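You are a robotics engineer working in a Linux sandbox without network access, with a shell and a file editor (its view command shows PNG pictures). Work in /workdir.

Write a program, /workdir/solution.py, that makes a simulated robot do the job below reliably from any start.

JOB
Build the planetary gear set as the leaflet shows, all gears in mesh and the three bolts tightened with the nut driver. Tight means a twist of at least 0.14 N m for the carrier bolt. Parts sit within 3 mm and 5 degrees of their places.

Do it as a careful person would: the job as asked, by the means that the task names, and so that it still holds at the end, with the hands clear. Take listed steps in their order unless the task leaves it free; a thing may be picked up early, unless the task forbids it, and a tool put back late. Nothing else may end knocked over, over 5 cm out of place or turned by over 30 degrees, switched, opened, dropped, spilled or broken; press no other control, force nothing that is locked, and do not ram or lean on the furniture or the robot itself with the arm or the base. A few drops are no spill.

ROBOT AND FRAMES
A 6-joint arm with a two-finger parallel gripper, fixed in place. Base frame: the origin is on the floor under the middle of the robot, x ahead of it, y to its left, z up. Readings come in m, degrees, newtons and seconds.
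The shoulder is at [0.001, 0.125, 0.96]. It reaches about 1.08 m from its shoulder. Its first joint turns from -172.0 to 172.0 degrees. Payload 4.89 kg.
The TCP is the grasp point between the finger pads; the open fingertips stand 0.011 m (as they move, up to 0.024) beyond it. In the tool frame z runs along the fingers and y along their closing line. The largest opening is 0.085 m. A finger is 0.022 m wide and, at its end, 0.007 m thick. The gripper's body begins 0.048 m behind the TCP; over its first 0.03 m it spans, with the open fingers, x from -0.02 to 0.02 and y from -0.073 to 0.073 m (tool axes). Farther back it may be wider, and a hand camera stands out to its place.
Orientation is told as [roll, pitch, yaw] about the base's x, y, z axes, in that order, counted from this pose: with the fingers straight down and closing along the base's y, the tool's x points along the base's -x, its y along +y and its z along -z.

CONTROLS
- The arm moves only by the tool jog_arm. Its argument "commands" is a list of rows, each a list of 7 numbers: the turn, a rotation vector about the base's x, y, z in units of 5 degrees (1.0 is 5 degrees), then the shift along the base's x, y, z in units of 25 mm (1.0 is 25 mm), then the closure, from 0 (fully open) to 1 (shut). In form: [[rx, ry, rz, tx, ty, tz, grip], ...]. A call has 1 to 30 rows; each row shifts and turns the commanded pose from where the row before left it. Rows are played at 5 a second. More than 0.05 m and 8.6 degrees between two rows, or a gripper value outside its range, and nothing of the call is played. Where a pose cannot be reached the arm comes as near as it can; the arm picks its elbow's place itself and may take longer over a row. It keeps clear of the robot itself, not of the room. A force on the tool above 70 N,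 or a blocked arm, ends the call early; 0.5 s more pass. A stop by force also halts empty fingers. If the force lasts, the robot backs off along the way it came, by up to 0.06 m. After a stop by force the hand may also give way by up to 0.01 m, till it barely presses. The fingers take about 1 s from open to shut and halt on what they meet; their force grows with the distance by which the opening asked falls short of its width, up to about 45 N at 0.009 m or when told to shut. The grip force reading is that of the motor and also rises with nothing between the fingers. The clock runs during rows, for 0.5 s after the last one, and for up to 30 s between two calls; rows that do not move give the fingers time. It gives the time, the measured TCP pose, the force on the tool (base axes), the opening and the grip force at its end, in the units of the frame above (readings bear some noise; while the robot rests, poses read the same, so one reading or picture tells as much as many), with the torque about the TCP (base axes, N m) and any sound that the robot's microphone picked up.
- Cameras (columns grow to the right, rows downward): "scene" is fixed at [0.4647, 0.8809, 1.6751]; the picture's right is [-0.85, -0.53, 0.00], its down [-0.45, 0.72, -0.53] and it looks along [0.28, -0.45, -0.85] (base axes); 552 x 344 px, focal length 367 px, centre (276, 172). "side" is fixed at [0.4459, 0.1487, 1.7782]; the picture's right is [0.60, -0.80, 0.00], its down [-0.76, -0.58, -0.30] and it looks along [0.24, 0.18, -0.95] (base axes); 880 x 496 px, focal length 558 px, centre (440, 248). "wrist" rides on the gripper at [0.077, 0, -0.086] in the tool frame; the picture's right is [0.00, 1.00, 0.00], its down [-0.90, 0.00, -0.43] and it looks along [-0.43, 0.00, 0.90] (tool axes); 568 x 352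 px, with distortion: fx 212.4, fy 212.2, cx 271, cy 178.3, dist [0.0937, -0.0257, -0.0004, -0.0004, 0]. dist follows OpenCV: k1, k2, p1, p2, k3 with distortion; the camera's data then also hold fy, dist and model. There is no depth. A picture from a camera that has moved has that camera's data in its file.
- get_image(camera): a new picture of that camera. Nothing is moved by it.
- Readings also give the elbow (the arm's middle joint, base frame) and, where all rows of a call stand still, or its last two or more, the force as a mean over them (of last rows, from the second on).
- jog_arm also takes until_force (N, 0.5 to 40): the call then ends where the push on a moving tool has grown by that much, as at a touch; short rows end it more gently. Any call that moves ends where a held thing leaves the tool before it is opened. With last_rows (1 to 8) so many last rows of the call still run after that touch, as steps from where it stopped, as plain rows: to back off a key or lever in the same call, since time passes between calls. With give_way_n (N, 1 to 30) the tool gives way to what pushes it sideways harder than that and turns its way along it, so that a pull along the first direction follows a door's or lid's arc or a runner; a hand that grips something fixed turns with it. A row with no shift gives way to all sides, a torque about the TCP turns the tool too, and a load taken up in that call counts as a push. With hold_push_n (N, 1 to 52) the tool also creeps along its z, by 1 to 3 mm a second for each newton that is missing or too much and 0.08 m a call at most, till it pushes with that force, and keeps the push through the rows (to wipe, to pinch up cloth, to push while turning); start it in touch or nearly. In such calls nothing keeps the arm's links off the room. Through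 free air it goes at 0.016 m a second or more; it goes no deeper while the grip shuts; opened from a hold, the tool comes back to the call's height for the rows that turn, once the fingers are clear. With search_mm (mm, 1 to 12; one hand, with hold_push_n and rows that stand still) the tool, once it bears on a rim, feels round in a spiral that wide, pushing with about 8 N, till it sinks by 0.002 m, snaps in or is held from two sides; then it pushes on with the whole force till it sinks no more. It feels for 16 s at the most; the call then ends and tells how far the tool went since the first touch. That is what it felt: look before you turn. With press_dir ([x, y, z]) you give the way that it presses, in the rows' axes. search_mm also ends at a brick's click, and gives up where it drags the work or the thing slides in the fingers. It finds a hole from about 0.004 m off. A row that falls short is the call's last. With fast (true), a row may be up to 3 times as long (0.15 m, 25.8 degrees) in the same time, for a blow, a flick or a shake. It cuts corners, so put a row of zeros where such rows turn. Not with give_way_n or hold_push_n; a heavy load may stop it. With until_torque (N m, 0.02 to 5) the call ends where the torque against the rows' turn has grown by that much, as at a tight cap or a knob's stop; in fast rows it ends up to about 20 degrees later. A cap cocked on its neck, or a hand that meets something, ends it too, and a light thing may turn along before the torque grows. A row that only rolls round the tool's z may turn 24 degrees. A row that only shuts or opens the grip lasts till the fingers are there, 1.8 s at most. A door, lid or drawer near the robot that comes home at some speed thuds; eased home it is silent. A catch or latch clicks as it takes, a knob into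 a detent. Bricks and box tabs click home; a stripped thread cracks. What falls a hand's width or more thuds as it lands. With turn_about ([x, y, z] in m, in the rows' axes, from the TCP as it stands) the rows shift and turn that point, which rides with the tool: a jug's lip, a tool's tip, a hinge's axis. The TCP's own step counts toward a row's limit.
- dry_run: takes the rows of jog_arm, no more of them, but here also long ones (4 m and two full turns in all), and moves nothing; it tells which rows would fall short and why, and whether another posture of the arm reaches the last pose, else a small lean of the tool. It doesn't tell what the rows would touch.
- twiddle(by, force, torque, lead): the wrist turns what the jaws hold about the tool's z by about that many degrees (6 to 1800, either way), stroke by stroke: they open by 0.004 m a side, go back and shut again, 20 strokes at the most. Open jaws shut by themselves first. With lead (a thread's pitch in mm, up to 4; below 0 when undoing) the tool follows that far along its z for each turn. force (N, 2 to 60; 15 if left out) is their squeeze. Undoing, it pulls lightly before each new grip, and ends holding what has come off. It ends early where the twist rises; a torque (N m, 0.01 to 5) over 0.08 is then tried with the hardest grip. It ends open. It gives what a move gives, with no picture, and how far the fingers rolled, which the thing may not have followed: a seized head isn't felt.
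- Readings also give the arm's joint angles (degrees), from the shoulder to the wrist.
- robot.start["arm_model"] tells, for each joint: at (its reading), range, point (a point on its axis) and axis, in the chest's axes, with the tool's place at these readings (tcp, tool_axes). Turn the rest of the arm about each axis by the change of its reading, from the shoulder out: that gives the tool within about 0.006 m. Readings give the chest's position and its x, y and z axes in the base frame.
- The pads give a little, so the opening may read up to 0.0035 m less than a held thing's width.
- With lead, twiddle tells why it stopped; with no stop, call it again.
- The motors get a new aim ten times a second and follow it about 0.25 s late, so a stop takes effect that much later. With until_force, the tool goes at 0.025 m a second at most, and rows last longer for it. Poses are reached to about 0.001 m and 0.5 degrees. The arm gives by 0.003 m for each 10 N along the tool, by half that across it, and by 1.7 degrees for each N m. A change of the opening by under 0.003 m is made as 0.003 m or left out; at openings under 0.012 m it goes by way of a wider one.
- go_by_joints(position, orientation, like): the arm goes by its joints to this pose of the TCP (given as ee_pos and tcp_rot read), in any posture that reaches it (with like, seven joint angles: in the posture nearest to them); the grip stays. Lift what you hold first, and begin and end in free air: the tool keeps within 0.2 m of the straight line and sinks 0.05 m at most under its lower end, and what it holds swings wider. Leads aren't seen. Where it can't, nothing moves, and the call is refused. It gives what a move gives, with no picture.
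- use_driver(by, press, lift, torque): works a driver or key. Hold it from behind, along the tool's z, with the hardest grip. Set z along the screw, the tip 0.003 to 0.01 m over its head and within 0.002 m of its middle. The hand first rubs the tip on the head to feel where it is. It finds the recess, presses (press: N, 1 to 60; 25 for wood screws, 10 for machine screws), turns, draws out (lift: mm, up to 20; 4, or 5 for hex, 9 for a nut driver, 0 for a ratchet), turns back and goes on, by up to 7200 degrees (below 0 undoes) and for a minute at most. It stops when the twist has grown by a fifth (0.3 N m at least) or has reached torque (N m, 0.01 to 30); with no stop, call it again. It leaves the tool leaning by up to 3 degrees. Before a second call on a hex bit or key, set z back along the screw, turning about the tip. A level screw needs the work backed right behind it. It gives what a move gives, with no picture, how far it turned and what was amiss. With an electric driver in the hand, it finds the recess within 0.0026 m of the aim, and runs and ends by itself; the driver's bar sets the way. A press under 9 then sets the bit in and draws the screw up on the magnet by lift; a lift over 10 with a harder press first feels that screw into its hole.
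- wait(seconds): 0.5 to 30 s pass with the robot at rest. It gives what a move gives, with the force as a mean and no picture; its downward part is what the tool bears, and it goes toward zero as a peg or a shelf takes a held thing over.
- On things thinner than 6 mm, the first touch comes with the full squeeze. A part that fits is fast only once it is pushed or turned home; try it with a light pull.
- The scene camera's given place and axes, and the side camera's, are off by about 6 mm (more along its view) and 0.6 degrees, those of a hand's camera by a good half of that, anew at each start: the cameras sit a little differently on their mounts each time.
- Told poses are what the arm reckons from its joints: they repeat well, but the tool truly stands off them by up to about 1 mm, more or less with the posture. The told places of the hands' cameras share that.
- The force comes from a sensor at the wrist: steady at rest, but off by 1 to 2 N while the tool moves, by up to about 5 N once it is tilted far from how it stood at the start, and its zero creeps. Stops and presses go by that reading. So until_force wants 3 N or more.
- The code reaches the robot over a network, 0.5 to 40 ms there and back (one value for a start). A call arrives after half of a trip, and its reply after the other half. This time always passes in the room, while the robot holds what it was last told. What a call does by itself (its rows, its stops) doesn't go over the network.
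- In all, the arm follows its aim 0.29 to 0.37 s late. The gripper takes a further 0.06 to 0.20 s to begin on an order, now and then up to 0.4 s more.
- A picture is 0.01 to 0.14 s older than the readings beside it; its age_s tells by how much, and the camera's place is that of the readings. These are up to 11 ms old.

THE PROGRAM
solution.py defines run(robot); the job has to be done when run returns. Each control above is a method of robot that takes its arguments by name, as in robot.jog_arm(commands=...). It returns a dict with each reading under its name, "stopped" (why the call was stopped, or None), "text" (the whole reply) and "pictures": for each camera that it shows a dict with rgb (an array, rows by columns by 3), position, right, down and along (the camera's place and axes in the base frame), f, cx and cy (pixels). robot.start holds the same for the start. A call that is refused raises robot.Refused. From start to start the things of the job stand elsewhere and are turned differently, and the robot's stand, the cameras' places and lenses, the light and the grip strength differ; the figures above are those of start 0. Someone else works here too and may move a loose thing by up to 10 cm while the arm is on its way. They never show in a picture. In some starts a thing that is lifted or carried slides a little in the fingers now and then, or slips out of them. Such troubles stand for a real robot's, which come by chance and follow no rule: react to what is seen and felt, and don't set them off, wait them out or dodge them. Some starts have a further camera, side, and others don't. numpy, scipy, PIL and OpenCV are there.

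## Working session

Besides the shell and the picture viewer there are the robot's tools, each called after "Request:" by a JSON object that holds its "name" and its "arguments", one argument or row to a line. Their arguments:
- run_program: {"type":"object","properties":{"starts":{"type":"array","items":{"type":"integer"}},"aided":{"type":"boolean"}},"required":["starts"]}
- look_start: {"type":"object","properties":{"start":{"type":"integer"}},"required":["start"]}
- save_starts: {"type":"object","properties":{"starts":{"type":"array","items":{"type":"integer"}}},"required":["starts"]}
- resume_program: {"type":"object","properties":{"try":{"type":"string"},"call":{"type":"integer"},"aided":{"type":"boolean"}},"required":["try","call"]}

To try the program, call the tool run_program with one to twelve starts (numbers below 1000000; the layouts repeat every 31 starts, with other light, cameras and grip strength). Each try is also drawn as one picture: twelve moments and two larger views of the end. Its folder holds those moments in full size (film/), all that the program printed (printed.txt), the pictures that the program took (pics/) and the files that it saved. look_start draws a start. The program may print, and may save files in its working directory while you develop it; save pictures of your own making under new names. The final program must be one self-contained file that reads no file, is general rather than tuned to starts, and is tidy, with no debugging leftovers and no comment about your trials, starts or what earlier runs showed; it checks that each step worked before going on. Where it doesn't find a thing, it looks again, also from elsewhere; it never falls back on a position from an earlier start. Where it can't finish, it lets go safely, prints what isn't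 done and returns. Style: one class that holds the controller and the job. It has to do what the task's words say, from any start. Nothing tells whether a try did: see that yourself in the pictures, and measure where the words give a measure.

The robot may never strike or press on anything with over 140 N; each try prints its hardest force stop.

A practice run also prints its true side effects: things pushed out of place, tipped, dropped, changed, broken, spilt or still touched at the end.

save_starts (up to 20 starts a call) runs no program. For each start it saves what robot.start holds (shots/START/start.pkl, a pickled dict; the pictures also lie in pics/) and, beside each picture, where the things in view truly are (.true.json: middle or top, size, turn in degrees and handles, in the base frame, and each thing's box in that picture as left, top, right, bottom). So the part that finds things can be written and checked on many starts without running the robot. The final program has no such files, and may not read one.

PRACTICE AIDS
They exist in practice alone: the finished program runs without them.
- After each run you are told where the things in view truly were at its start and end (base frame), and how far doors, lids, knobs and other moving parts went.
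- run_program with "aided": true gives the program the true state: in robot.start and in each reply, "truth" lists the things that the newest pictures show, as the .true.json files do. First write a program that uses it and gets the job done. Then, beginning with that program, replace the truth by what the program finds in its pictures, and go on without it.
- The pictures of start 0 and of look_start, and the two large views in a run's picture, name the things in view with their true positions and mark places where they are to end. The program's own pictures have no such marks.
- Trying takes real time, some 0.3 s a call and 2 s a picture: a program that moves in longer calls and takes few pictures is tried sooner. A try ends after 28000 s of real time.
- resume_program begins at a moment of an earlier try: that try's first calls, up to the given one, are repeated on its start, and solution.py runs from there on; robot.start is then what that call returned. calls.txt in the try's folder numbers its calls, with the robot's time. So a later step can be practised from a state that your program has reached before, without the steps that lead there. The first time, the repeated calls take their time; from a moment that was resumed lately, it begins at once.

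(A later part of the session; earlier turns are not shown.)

View /tmp/o.png

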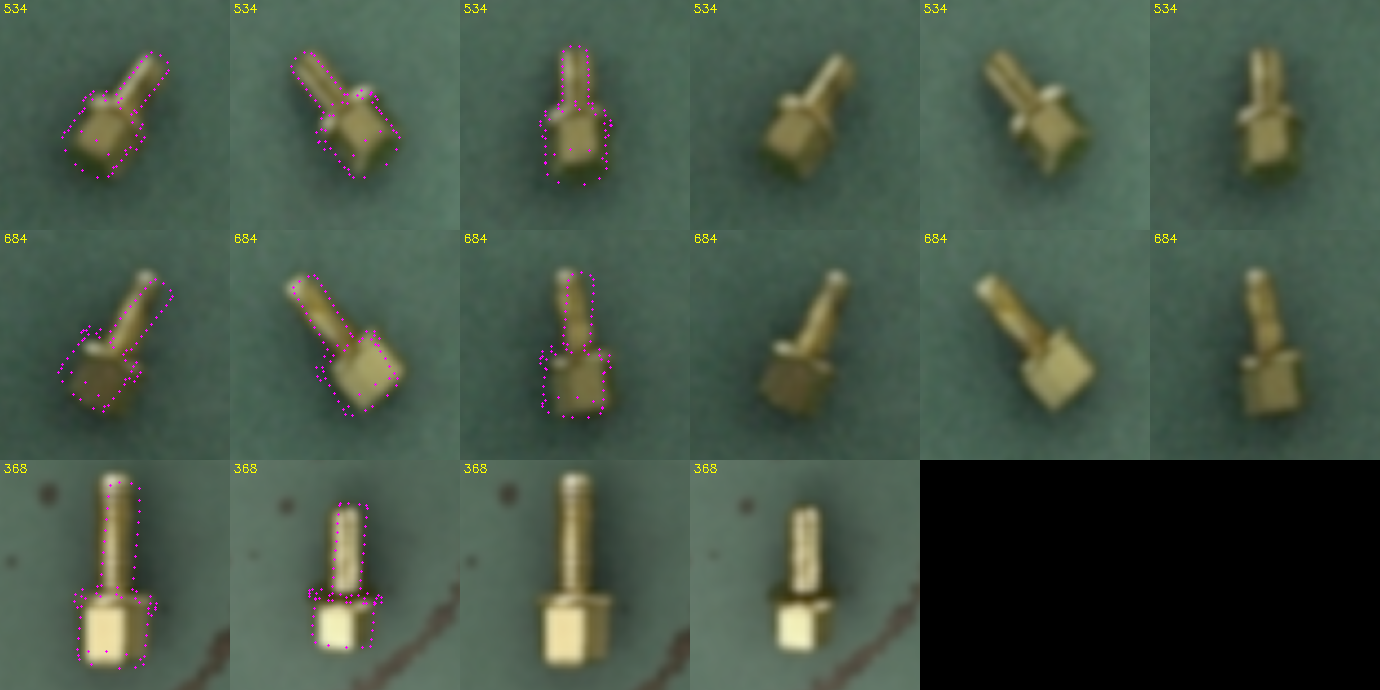

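```bash
cd /workdir; wc -l src/*.py; cat src/a_geometry.py src/b_parts.py src/c_vision.py
```

```text
   95 src/a_geometry.py
  132 src/b_parts.py
  222 src/c_vision.py
  244 src/d_survey.py
  181 src/e_robot.py
   71 src/f_grasps.py
  678 src/g_builder.py
 1623 total
"""Builds the planetary gear set of the leaflet with a six-joint arm and its wrist camera.

Lengths are in millimetres and angles in degrees.  A hand pose is the array
[x, y, z, yaw, pitch, roll] of the TCP; a positive pitch lifts the camera over the fingers.
A part's pose is its origin, in the middle of its underside, and its axes.
"""
import contextlib
import functools
import itertools
from types import SimpleNamespace as Record

import cv2
import numpy as np
from scipy import ndimage, optimize
from scipy.spatial.transform import Rotation

ORIGIN = np.zeros(3)
UP = np.array([0.0, 0.0, 1.0])
YAW = np.array([0.0, 0.0, 0.0, 1.0, 0.0, 0.0])
FINGERS_DOWN = np.diag([-1.0, 1.0, -1.0])
NOMINAL_BENCH_HEIGHT = 740.0


# ---------------------------------------------------------------- geometry

def changed(record, **fields):
    return Record(**{**vars(record), **fields})


def wrap(angle, period=360.0):
    return (angle + period / 2) % period - period / 2


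def heading(angle):
    """Level unit vectors at these angles about the vertical."""
    angle = np.radians(angle)
    return np.stack([np.cos(angle), np.sin(angle), np.zeros_like(angle)], axis=-1)


def bearing(vector):
    return np.degrees(np.arctan2(vector[..., 1], vector[..., 0]))


def unit(vector):
    return vector / np.maximum(np.linalg.norm(vector, axis=-1, keepdims=True), 1e-9)


def level_gap(first, second):
    return np.linalg.norm(np.asarray(first)[..., :2] - np.asarray(second)[..., :2], axis=-1)


def turned(yaw=0.0, pitch=0.0, roll=0.0):
    return Rotation.from_euler("xyz", [roll, pitch, yaw], degrees=True).as_matrix()


def frame(origin, axes=None):
    return Record(origin=np.array(origin, float), axes=np.eye(3) if axes is None else axes)


def hand_frame(hand):
    return frame(hand[:3], turned(*hand[3:]) @ FINGERS_DOWN)


def to_world(pose, points):
    return np.asarray(points, float) @ pose.axes.T + pose.origin


def compose(outer, inner):
    return frame(to_world(outer, inner.origin), outer.axes @ inner.axes)


def relative(outer, pose):
    return frame((pose.origin - outer.origin) @ outer.axes, outer.axes.T @ pose.axes)


def nudged(pose, change, pivot=None):
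    """A pose shifted by the first three numbers and turned by the last three, about a pivot or its origin."""
    turn, pivot = Rotation.from_rotvec(change[3:], degrees=True).as_matrix(), pose.origin if pivot is None else pivot
    return frame(pivot + turn @ (pose.origin - pivot) + change[:3], turn @ pose.axes)


def spin_of(pose):
    return float(bearing(pose.axes[:, 0]))


def lean_of(pose):
    return float(np.degrees(np.arccos(np.clip(pose.axes[2, 2], -1, 1))))


def corners(xs, ys, zs):
    return np.array(list(itertools.product(xs, ys, zs)), float)


def circle(radius, z=0.0, count=24):
    return radius * heading(np.arange(count) * 360.0 / count) + z * UP

# ---------------------------------------------------------------- the parts

def solid(radius, bottom, top, weight=1.0, at=ORIGIN, inner=0.0):
    """A cylinder, or with an inner radius a tube; weight is the trust put in its outline."""
    normals = circle(1.0, count=int(np.clip(4 * radius, 16, 80)))
    return Record(middle=at, rim=at + radius * normals, normals=normals, radius=radius, inner=inner,
                  bottom=bottom, top=top, weight=weight, dark=False)


def face(radius, z, weight=1.0, at=ORIGIN):
    """A circular edge on an upper face."""
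    return solid(radius, None, z, weight, at)


def bore(radius, z, weight=1.0, at=ORIGIN):
    """The mouth of a hole, which is darker than its surroundings."""
    return changed(face(radius, z, weight, at), dark=True)


def slab(length, width, top, weight=1.0, at=ORIGIN):
    """A box, of which only the upper edges are looked for."""
    normals = np.repeat(heading(np.arange(4) * 90.0), 16, axis=0)
    along = np.tile(np.linspace(-1, 1, 16), 4)[:, None] * np.cross(UP, normals)
    return Record(middle=at, rim=at + (normals + along) * [length / 2, width / 2, 0], normals=normals,
                  radius=None, inner=0.0, bottom=0.0, top=top, weight=weight, dark=False)


def placed(shape, pose, weight=1.0):
    """The pieces of an upright shape, moved to a pose within another part."""
    lift, level = pose.origin[2], frame(pose.origin * [1, 1, 0], pose.axes)
    return [changed(piece, middle=to_world(level, piece.middle), rim=to_world(level, piece.rim),
                    normals=piece.normals @ pose.axes.T, top=piece.top + lift, weight=piece.weight * weight,
                    bottom=None if piece.bottom is None else piece.bottom + lift) for piece in shape]


def weighted(shape, weights):
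    return [changed(piece, weight=weight) for piece, weight in zip(shape, weights)]


def bodies(shape, pose):
    """The solid pieces of a shape as convex sets of points; a wide tube comes in sectors."""
    sets = []
    for piece in (piece for piece in shape if piece.bottom is not None):
        rims = [piece.rim]
        if piece.inner > 30:
            walls = np.stack([piece.rim, piece.middle + piece.inner * piece.normals], axis=1)
            rims = [np.roll(walls, -first, axis=0)[:5:2].reshape(-1, 3) for first in range(0, len(walls), 4)]
        sets += [to_world(pose, np.vstack([rim + piece.bottom * UP, rim + piece.top * UP])) for rim in rims]
    return sets


def kind_of(name, count, radius, height, shape, **more):
    """A kind of thing.

    period: the turn after which it looks the same, if it is not round.
    colour, band: the colour map in which the survey finds it, between these radii.
    middle: the height of the middle of its bulk.
    grip: the width that the fingers take, the height of the contact and that of the fingertips.
    leans, side_grip: how its axis leans when it lies on its side, and from which height the fingers take it then.
    drop: how far over its seat it is let go, where the fingers have no room to follow.
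    """
    traits = dict(period=None, colour="steel", band=(0, radius), middle=height / 2, grip=None, teeth=None,
                  leans=(), side_grip=None, drop=0.0)
    return Record(name=name, count=count, radius=radius, height=height, shape=shape, **{**traits, **more})


PINS = 41.25 * heading(np.array([0.0, 120.0, 240.0]))
POSTS = 42.0 * heading(np.array([60.0, 180.0, 300.0]))
CARRIER_FLOOR, GEAR_SEAT, POST_TOP, PIN_TOP = 10.0, 12.0, 31.0, 35.0
BLOCK_TOP, PEG_TOP, RACK_TOP = 9.0, 18.0, 29.0
PEGS = corners((-72, -24, 24, 72), (27,), (0,))
RACK_HOLES = corners((18, 48, 78), (-29,), (0,))
SHANK_LENGTH, THREAD_LENGTH, THREAD_PITCH, TIGHT_TIP = 16.0, 6.0, 1.0, 20.0
SOCKET_SEAT, SOCKET_DEPTH = 32.0, 8.0
RING_WALL = 62.2

CARRIER = kind_of("carrier", 1, 71, PIN_TOP, [
    solid(71, 0, CARRIER_FLOOR, 0), face(70.6, CARRIER_FLOOR, 0.5), solid(5, 0, 24, 0), face(4.75, 24.6),
    *(piece for at in PINS for piece in (solid(5.8, 0, PIN_TOP - 1, 0, at), face(5.85, PIN_TOP - 1, 1, at))),
    *(piece for at in POSTS for piece in (solid(7, 0, POST_TOP, 0, at), face(7, POST_TOP, 0.5, at),
                                          bore(3.1, POST_TOP, 1, at)))], period=120)
WASHER = kind_of("bronze washer", 4, 15, 2, [solid(15, 0, 2, inner=6.8), face(6.8, 2, 0.3)],
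                 colour="bronze", grip=(30, 1, -2.5), drop=6.0)
NEEDLE = kind_of("needle bearing", 3, 9, 18, [solid(9, 0, 18, inner=6.2), bore(6.2, 18)],
                 colour="brass", grip=(18, 11, 4), leans=(90,), side_grip=10.5)
PLANET = kind_of("planet gear", 3, 21, 18, [solid(21, 0, 18, 0, inner=9.4), bore(9.4, 18), face(15.6, 18, 0.3)],
                 grip=(41.5, 11, 4), teeth=Record(count=15, radii=(17.8,), z=18))
SUN = kind_of("sun gear", 1, 24.5, 56, [solid(24.5, 0, 18, 0), solid(10, 18, 56), solid(11, 38, 52, 0)],
              middle=16, grip=(22.4, 46, 36), teeth=Record(count=18, radii=(21.5,), z=18), leans=(90, 110), side_grip=36)
RING = kind_of("ring gear", 1, 68, 33, [solid(68, 0, 33, inner=65), solid(65, 0, 18, 0, inner=57.5), face(65, 33)],
               colour="dark", band=(58, 69), grip=(11.5, 9, 0.6), teeth=Record(count=48, radii=(59.5, 61), z=18), drop=11.0)
PLATE = kind_of("carrier plate", 1, 53, 20, [
    solid(53, 0, 5), solid(17, 5, 20, 0.5, inner=11.3), bore(11.3, 20),
    *(face(6.2, 5, 1, at) for at in PINS), *(bore(3.3, 5, 1, at) for at in POSTS)], period=120, grip=(34, 13, 7))
THRUST = kind_of("thrust bearing", 1, 21, 10, [solid(21, 0, 10, inner=11.2), face(11.2, 10)], grip=(42, 6, 2))
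BOLT = kind_of("bolt", 3, 6.5, 25, [solid(2.5, 0, SHANK_LENGTH), solid(6.5, SHANK_LENGTH, 17), solid(5.4, 17, 25)],
               colour="brass", band=(0, 9), grip=(10, 22, 18.5), leans=(85,), side_grip=19.5)
BOLT_HEAD = BOLT.shape[1:]
DRIVER = kind_of("nut driver", 1, 15, 109, [
    solid(6, 5, 30), solid(3.7, 30, 52), solid(10.5, 55.3, 59, 0.5), solid(15, 63, 102), solid(12.7, 102, 110, 0), face(12.7, 110)],
    colour="blue", middle=85, grip=(30, 88, 68), leans=(84,), side_grip=72)
DRIVER_HANDLE = weighted(DRIVER.shape, (0, 0, 0, 1, 0, 1))
DRIVER_ENDS = weighted(DRIVER.shape, (0, 0, 2, 0, 0, 1))
STAND = kind_of("driver's stand", 1, 34, 27, [slab(55, 55, 27), bore(8.5, 27, 2)], period=90)
BLOCK = kind_of("wooden block", 1, 56, RACK_TOP, [
    slab(210, 110, BLOCK_TOP), slab(94, 30, RACK_TOP, 0.3, RACK_HOLES[1]),
    *(solid(10, 0, PEG_TOP, 0, at) for at in PEGS), *(bore(3.6, RACK_TOP, 2, at) for at in RACK_HOLES)],
    period=360, colour="wood")


def assembly_shape(fitted, weight=0.5):
    """The carrier with the parts that are fitted to it."""
    return CARRIER.shape + [piece for part in fitted for piece in placed(part.kind.shape, part.seat, weight)]


def middle_of(thing):
    return to_world(thing.pose, thing.kind.middle * UP)


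def resting_poses(kind, spot):
    """The ways in which a thing can rest on a spot of a level surface."""
    spins = np.arange(0, kind.period, 6) if kind.period else (0,)
    poses = [frame(spot, turned(spin)) for spin in spins]
    if kind is BOLT:
        poses = [frame(spot + kind.height * UP, turned(pitch=180))]
    for lean in kind.leans:
        tipped = frame(-kind.middle * turned(0, lean)[:, 2], turned(0, lean))
        lift = -np.vstack(bodies(kind.shape, tipped))[:, 2].min()
        poses += [compose(frame(spot + lift * UP, turned(direction)), tipped)
                  for direction in np.arange(0, 180 if kind is NEEDLE else 360, 15)]
    return poses

# ---------------------------------------------------------------- pictures

def project(view, points):
    """Pixel positions of points of the base frame."""
    local = (points - view.eye) @ view.axes.T
    depth = np.maximum(local[..., 2], 1.0)
    x, y = local[..., 0] / depth, local[..., 1] / depth
    k1, k2, p1, p2, k3 = view.dist
    r2 = np.minimum(x * x + y * y, 3.0)
    gain = 1 + r2 * (k1 + r2 * (k2 + r2 * k3))
    u = x * gain + 2 * p1 * x * y + p2 * (r2 + 2 * x * x)
    v = y * gain + 2 * p2 * x * y + p1 * (r2 + 2 * y * y)
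    return np.stack([view.cx + view.fx * u, view.cy + view.fy * v], axis=-1)


def sample(image, pixels, outside=0.0):
    """Interpolated values of an image at pixel positions."""
    where = [pixels[..., 1], pixels[..., 0]]
    if image.ndim == 2:
        return ndimage.map_coordinates(image, where, order=1, cval=outside)
    return np.stack([sample(image[..., k], pixels, outside) for k in range(image.shape[2])], axis=-1)


def mounted(view, mount):
    """A view whose camera stands at its told place, corrected by the mount's shift and turn."""
    return changed(view, eye=view.told.origin + mount[:3] @ view.told.axes,
                   axes=Rotation.from_rotvec(mount[3:], degrees=True).as_matrix() @ view.told.axes)


def edges_of(image):
    """An image with its grain and a field whose complex values hold twice the angle of its edges."""
    slope = (cv2.Sobel(image, cv2.CV_32F, 1, 0) + 1j * cv2.Sobel(image, cv2.CV_32F, 0, 1)) / 8
    power = (np.abs(slope) ** 2).sum(axis=2)
    grain = float(np.sqrt(np.median(power))) + 0.3
    field = (slope ** 2).sum(axis=2) / (power + (2.5 * grain) ** 2)
    return dict(image=image, grain=grain, edges=field.astype(np.complex64))


def make_view(picture, mount):
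    """A picture with its camera, its colour ratios against the green bench and its edges."""
    left, _, right = np.linalg.svd([picture["right"], picture["down"], picture["along"]])
    image = cv2.GaussianBlur(picture["rgb"].astype(np.float32), (0, 0), 0.7)
    logs = np.log(image + 8)
    red, blue, light = logs[..., 0] - logs[..., 1], logs[..., 2] - logs[..., 1], logs.mean(axis=2)
    green = (red < -0.08) & (blue < 0) & (red + blue < -0.25)
    red, blue = (ratio - (np.median(ratio[green]) if green.any() else -0.25) for ratio in (red, blue))
    view = Record(
        told=frame(1000 * np.asarray(picture["position"]), left @ right),
        fx=picture["f"], fy=picture.get("fy", picture["f"]), cx=picture["cx"], cy=picture["cy"],
        dist=picture.get("dist", np.zeros(5)), red=red, blue=blue, light=light,
        clear=np.pad(np.ones((len(red) - 4, len(red[0]) - 4), np.float32), 2), **edges_of(image))
    return mounted(view, mount)


def suited(views, kind):
    """The views with the edges that show a kind best: brass shows by its hue, and shadows have none."""
    if kind.colour != "brass":
        return views
    return [changed(view, **edges_of(np.dstack([25 * view.light, 100 * view.red, 60 * view.blue]))) for view in views]


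def hidden(view, solids):
    """A copy of a view in which the outlines of these convex point sets count as unseen."""
    clear = view.clear.copy()
    for points in solids:
        hull = cv2.convexHull(np.clip(project(view, points), -4000, 4000).round().astype(np.int32))
        cv2.fillConvexPoly(clear, hull, 0.0)
        cv2.polylines(clear, [hull], True, 0.0, 2)
    return changed(view, clear=clear)


def covered(points, eye, shape):
    """Which points the round pieces of a shape hide from an eye, all in the shape's frame."""
    hides = np.zeros(len(points), bool)
    rays = eye - points
    climbs = np.where(np.abs(rays[:, 2]) < 1e-6, 1e-6, rays[:, 2])
    for piece in shape:
        if piece.bottom is None or piece.radius is None:
            continue
        ends = (np.array([[piece.bottom + 0.3], [piece.top - 0.3]]) - points[:, 2]) / climbs
        enter, leave = np.clip(np.sort(ends, axis=0), 0, 1)
        starts, runs = (points - piece.middle)[:, :2], rays[:, :2]
        closest = np.clip(-(starts * runs).sum(axis=1) / ((runs ** 2).sum(axis=1) + 1e-9), enter, leave)
        near, first, last = (np.linalg.norm(starts + share[:, None] * runs, axis=1) for share in (closest, enter, leave))
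        hides |= (leave > enter) & (near < piece.radius - 0.4) & (np.maximum(first, last) > piece.inner + 0.4)
    return hides


def outline(shape, pose, view):
    """The visible edges of a shape: points in its own frame, their pixels and their outward directions."""
    eye = (view.eye - pose.origin) @ pose.axes
    rows = []
    for piece in (piece for piece in shape if piece.weight > 0):
        walled = piece.bottom is not None and piece.radius is not None
        for z, facing in ((piece.top, 1), (piece.bottom, -1))[:1 + walled]:
            points = piece.rim + z * UP
            face_seen = facing * (eye[2] - z) > 0
            wall_seen = ((eye - points) * piece.normals).sum(axis=1) > 0
            weights = np.where(wall_seen != face_seen, 1.0, 0.5 * face_seen) if walled else np.full(len(points), face_seen)
            rows.append((points, np.cross(UP, piece.normals), piece.normals,
                         np.full(len(points), piece.dark), weights * piece.weight))
        if walled:
            heights = np.arange(piece.bottom + 0.5, piece.top, 0.8)[:, None] * UP
            for side in np.outer([1, -1], unit(np.cross(UP, eye - piece.middle))):
                count = len(heights)
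                rows.append((piece.middle + piece.radius * side + heights, np.tile(UP, (count, 1)),
                             np.tile(side, (count, 1)), np.zeros(count, bool), np.full(count, piece.weight)))
    columns = [np.concatenate(column) for column in zip(*rows)]
    keep = (columns[-1] > 0) & ~covered(columns[0], eye, shape)
    points, tangents, normals, dark, weights = (column[keep] for column in columns)
    pixels, ahead, outward = project(view, to_world(pose, [points, points + 0.1 * tangents, points + 0.1 * normals]))
    across = unit(ahead - pixels)[:, ::-1] * [1, -1]
    across *= np.where((across * (outward - pixels)).sum(axis=1) < 0, -1, 1)[:, None]
    return Record(points=points, pixels=pixels, across=across, dark=dark, weights=weights)


def agreement(view, pixels, across, weights):
    """Mean agreement, from -1 to 1, of the picture's edges with model edges at these pixels."""
    height, width = view.clear.shape
    columns = np.clip(pixels[..., 0].round().astype(int), 0, width - 1)
    rows = np.clip(pixels[..., 1].round().astype(int), 0, height - 1)
    seen = view.clear[rows, columns] * weights
    match = (view.edges[rows, columns] * (across[:, 0] - 1j * across[:, 1]) ** 2).real
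    return (match * seen).sum(axis=-1) / np.maximum(seen.sum(axis=-1), 0.35 * weights.sum() + 1e-9)


def search(views, shape, guesses, radius, step=1.0):
    """The best of these poses, each shifted level by up to radius."""
    ticks = np.arange(-int(radius / step), int(radius / step) + 1) * step
    shifts = corners(ticks, ticks, (0,))
    shifts = shifts[np.linalg.norm(shifts, axis=1) <= radius]
    scores = np.zeros((len(guesses), len(shifts)))
    for (row, pose), view in itertools.product(enumerate(guesses), views):
        edges = outline(shape, pose, view)
        pixels = project(view, to_world(pose, edges.points) + shifts[:, None])
        scores[row] += agreement(view, pixels, edges.across, edges.weights)
    row, column = np.unravel_index(scores.argmax(), scores.shape)
    return frame(guesses[row].origin + shifts[column], guesses[row].axes)


def nearest_edges(view, edges, reach):
    """For each model point, the place of the picture's edge across it, and a weight."""
    ticks = np.arange(-reach - 1, reach + 1.01, 0.25)
    lines = edges.pixels[:, None] + ticks[:, None] * edges.across[:, None]
    profile = sample(view.image, lines)
    steps, ticks = profile[:, 6:] - profile[:, :-6], ticks[3:-3]
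    strength = np.linalg.norm(steps, axis=2) * (~edges.dark[:, None] | (steps.sum(axis=2) > 0))
    peaks = (strength[:, 1:-1] >= strength[:, :-2]) & (strength[:, 1:-1] > strength[:, 2:])
    merit = peaks * strength[:, 1:-1] * np.exp(-0.5 * (ticks[1:-1] / (0.6 * reach)) ** 2)
    rows, best = np.arange(len(merit)), merit.argmax(axis=1) + 1
    before, peak, after = (strength[rows, best + k] for k in (-1, 0, 1))
    offsets = ticks[best] + 0.125 * (before - after) / np.minimum(before - 2 * peak + after, -1e-6)
    usable = (merit.max(axis=1) > 0) & (sample(view.clear, lines).min(axis=1) > 0.99)
    weights = usable * edges.weights * np.clip(peak / (6 * view.grain) - 0.3, 0, 1)
    return edges.pixels + (usable * offsets)[:, None] * edges.across, weights


def score_of(views, shape, pose):
    """How well a shape fits some views, each of which counts by the share of the outline that it shows."""
    pairs = [(view, outline(shape, pose, view)) for view in views]
    return float(np.average([agreement(view, edges.pixels, edges.across, edges.weights) for view, edges in pairs],
                            weights=[0.01 + (sample(view.clear, edges.pixels) @ edges.weights) / (edges.weights.sum() + 1e-9)
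                                     for view, edges in pairs]))


def refine(views, shape, pose, slack, pivot=None):
    """Fits a shape to the edges in some views.

    slack says how far the pose may be off: along x, y, z and about x, y, z.
    """
    def posed(change):
        return nudged(pose, change * slack, pivot)

    def misses(change):
        moved = posed(change)
        return np.concatenate([((project(view, to_world(moved, edges.points)) - places) * edges.across).sum(axis=1)
                               for view, edges, (places, _) in zip(views, outlines, matches)])

    change = np.zeros(6)
    for reach in (2.5, 2.0, 1.5, 1.5):
        outlines = [outline(shape, posed(change), view) for view in views]
        matches = [nearest_edges(view, edges, reach) for view, edges in zip(views, outlines)]
        trust = np.concatenate([weights for _, weights in matches])
        errors = misses(change)
        slopes = np.stack([(misses(change + 0.01 * row) - errors) / 0.01 for row in np.eye(6)], axis=1)
        step = np.zeros(6)
        for _ in range(4):
            weighted = slopes.T * trust / (1 + ((errors + slopes @ step) / (0.25 * reach)) ** 2)
            step = -np.linalg.solve(weighted @ slopes + np.eye(6), weighted @ errors + change)
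        change += step
    return posed(change)


def fit_mount(views, poses, marks):
    """The camera's true mount and a part's pose, from the poses at which it appears in several views."""
    pixels = [project(view, to_world(pose, marks)) for view, pose in zip(views, poses)]
    level = frame(poses[0].origin, turned(spin_of(poses[0])))
    slack = np.array([8, 8, 8, 0.05, 0.05, 5, 4, 4, 5, 0.4, 0.4, 0.4])

    def misses(change):
        points = to_world(nudged(level, (change * slack)[:6]), marks)
        errors = [project(mounted(view, (change * slack)[6:]), points) - seen for view, seen in zip(views, pixels)]
        return np.concatenate([np.ravel(errors) / 0.5, change])

    change = optimize.least_squares(misses, np.zeros(12), loss="soft_l1").x * slack
    return change[6:], nudged(level, change[:6])


def tooth_phase(views, pose, teeth):
    """The angle of a gear's teeth about its axis, in its own frame, and how clearly they show."""
    angles = np.arange(720) * 0.5
    span = len(angles) // teeth.count
    total, seen = 0j, 1.0
    for view, radius in itertools.product(views, teeth.radii):
        pixels = project(view, to_world(pose, circle(radius, teeth.z, len(angles))))
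        clear = ndimage.minimum_filter1d(sample(view.clear, pixels) > 0.99, span, mode="wrap")
        values = sample(view.light, pixels) + 1.5 * sample(view.red, pixels)
        values -= ndimage.uniform_filter1d(values, span, mode="wrap")
        total += (clear * values * np.exp(1j * np.radians(teeth.count * angles))).sum()
        seen += clear.sum()
    return np.degrees(np.angle(total)) / teeth.count, abs(total) / seen
```

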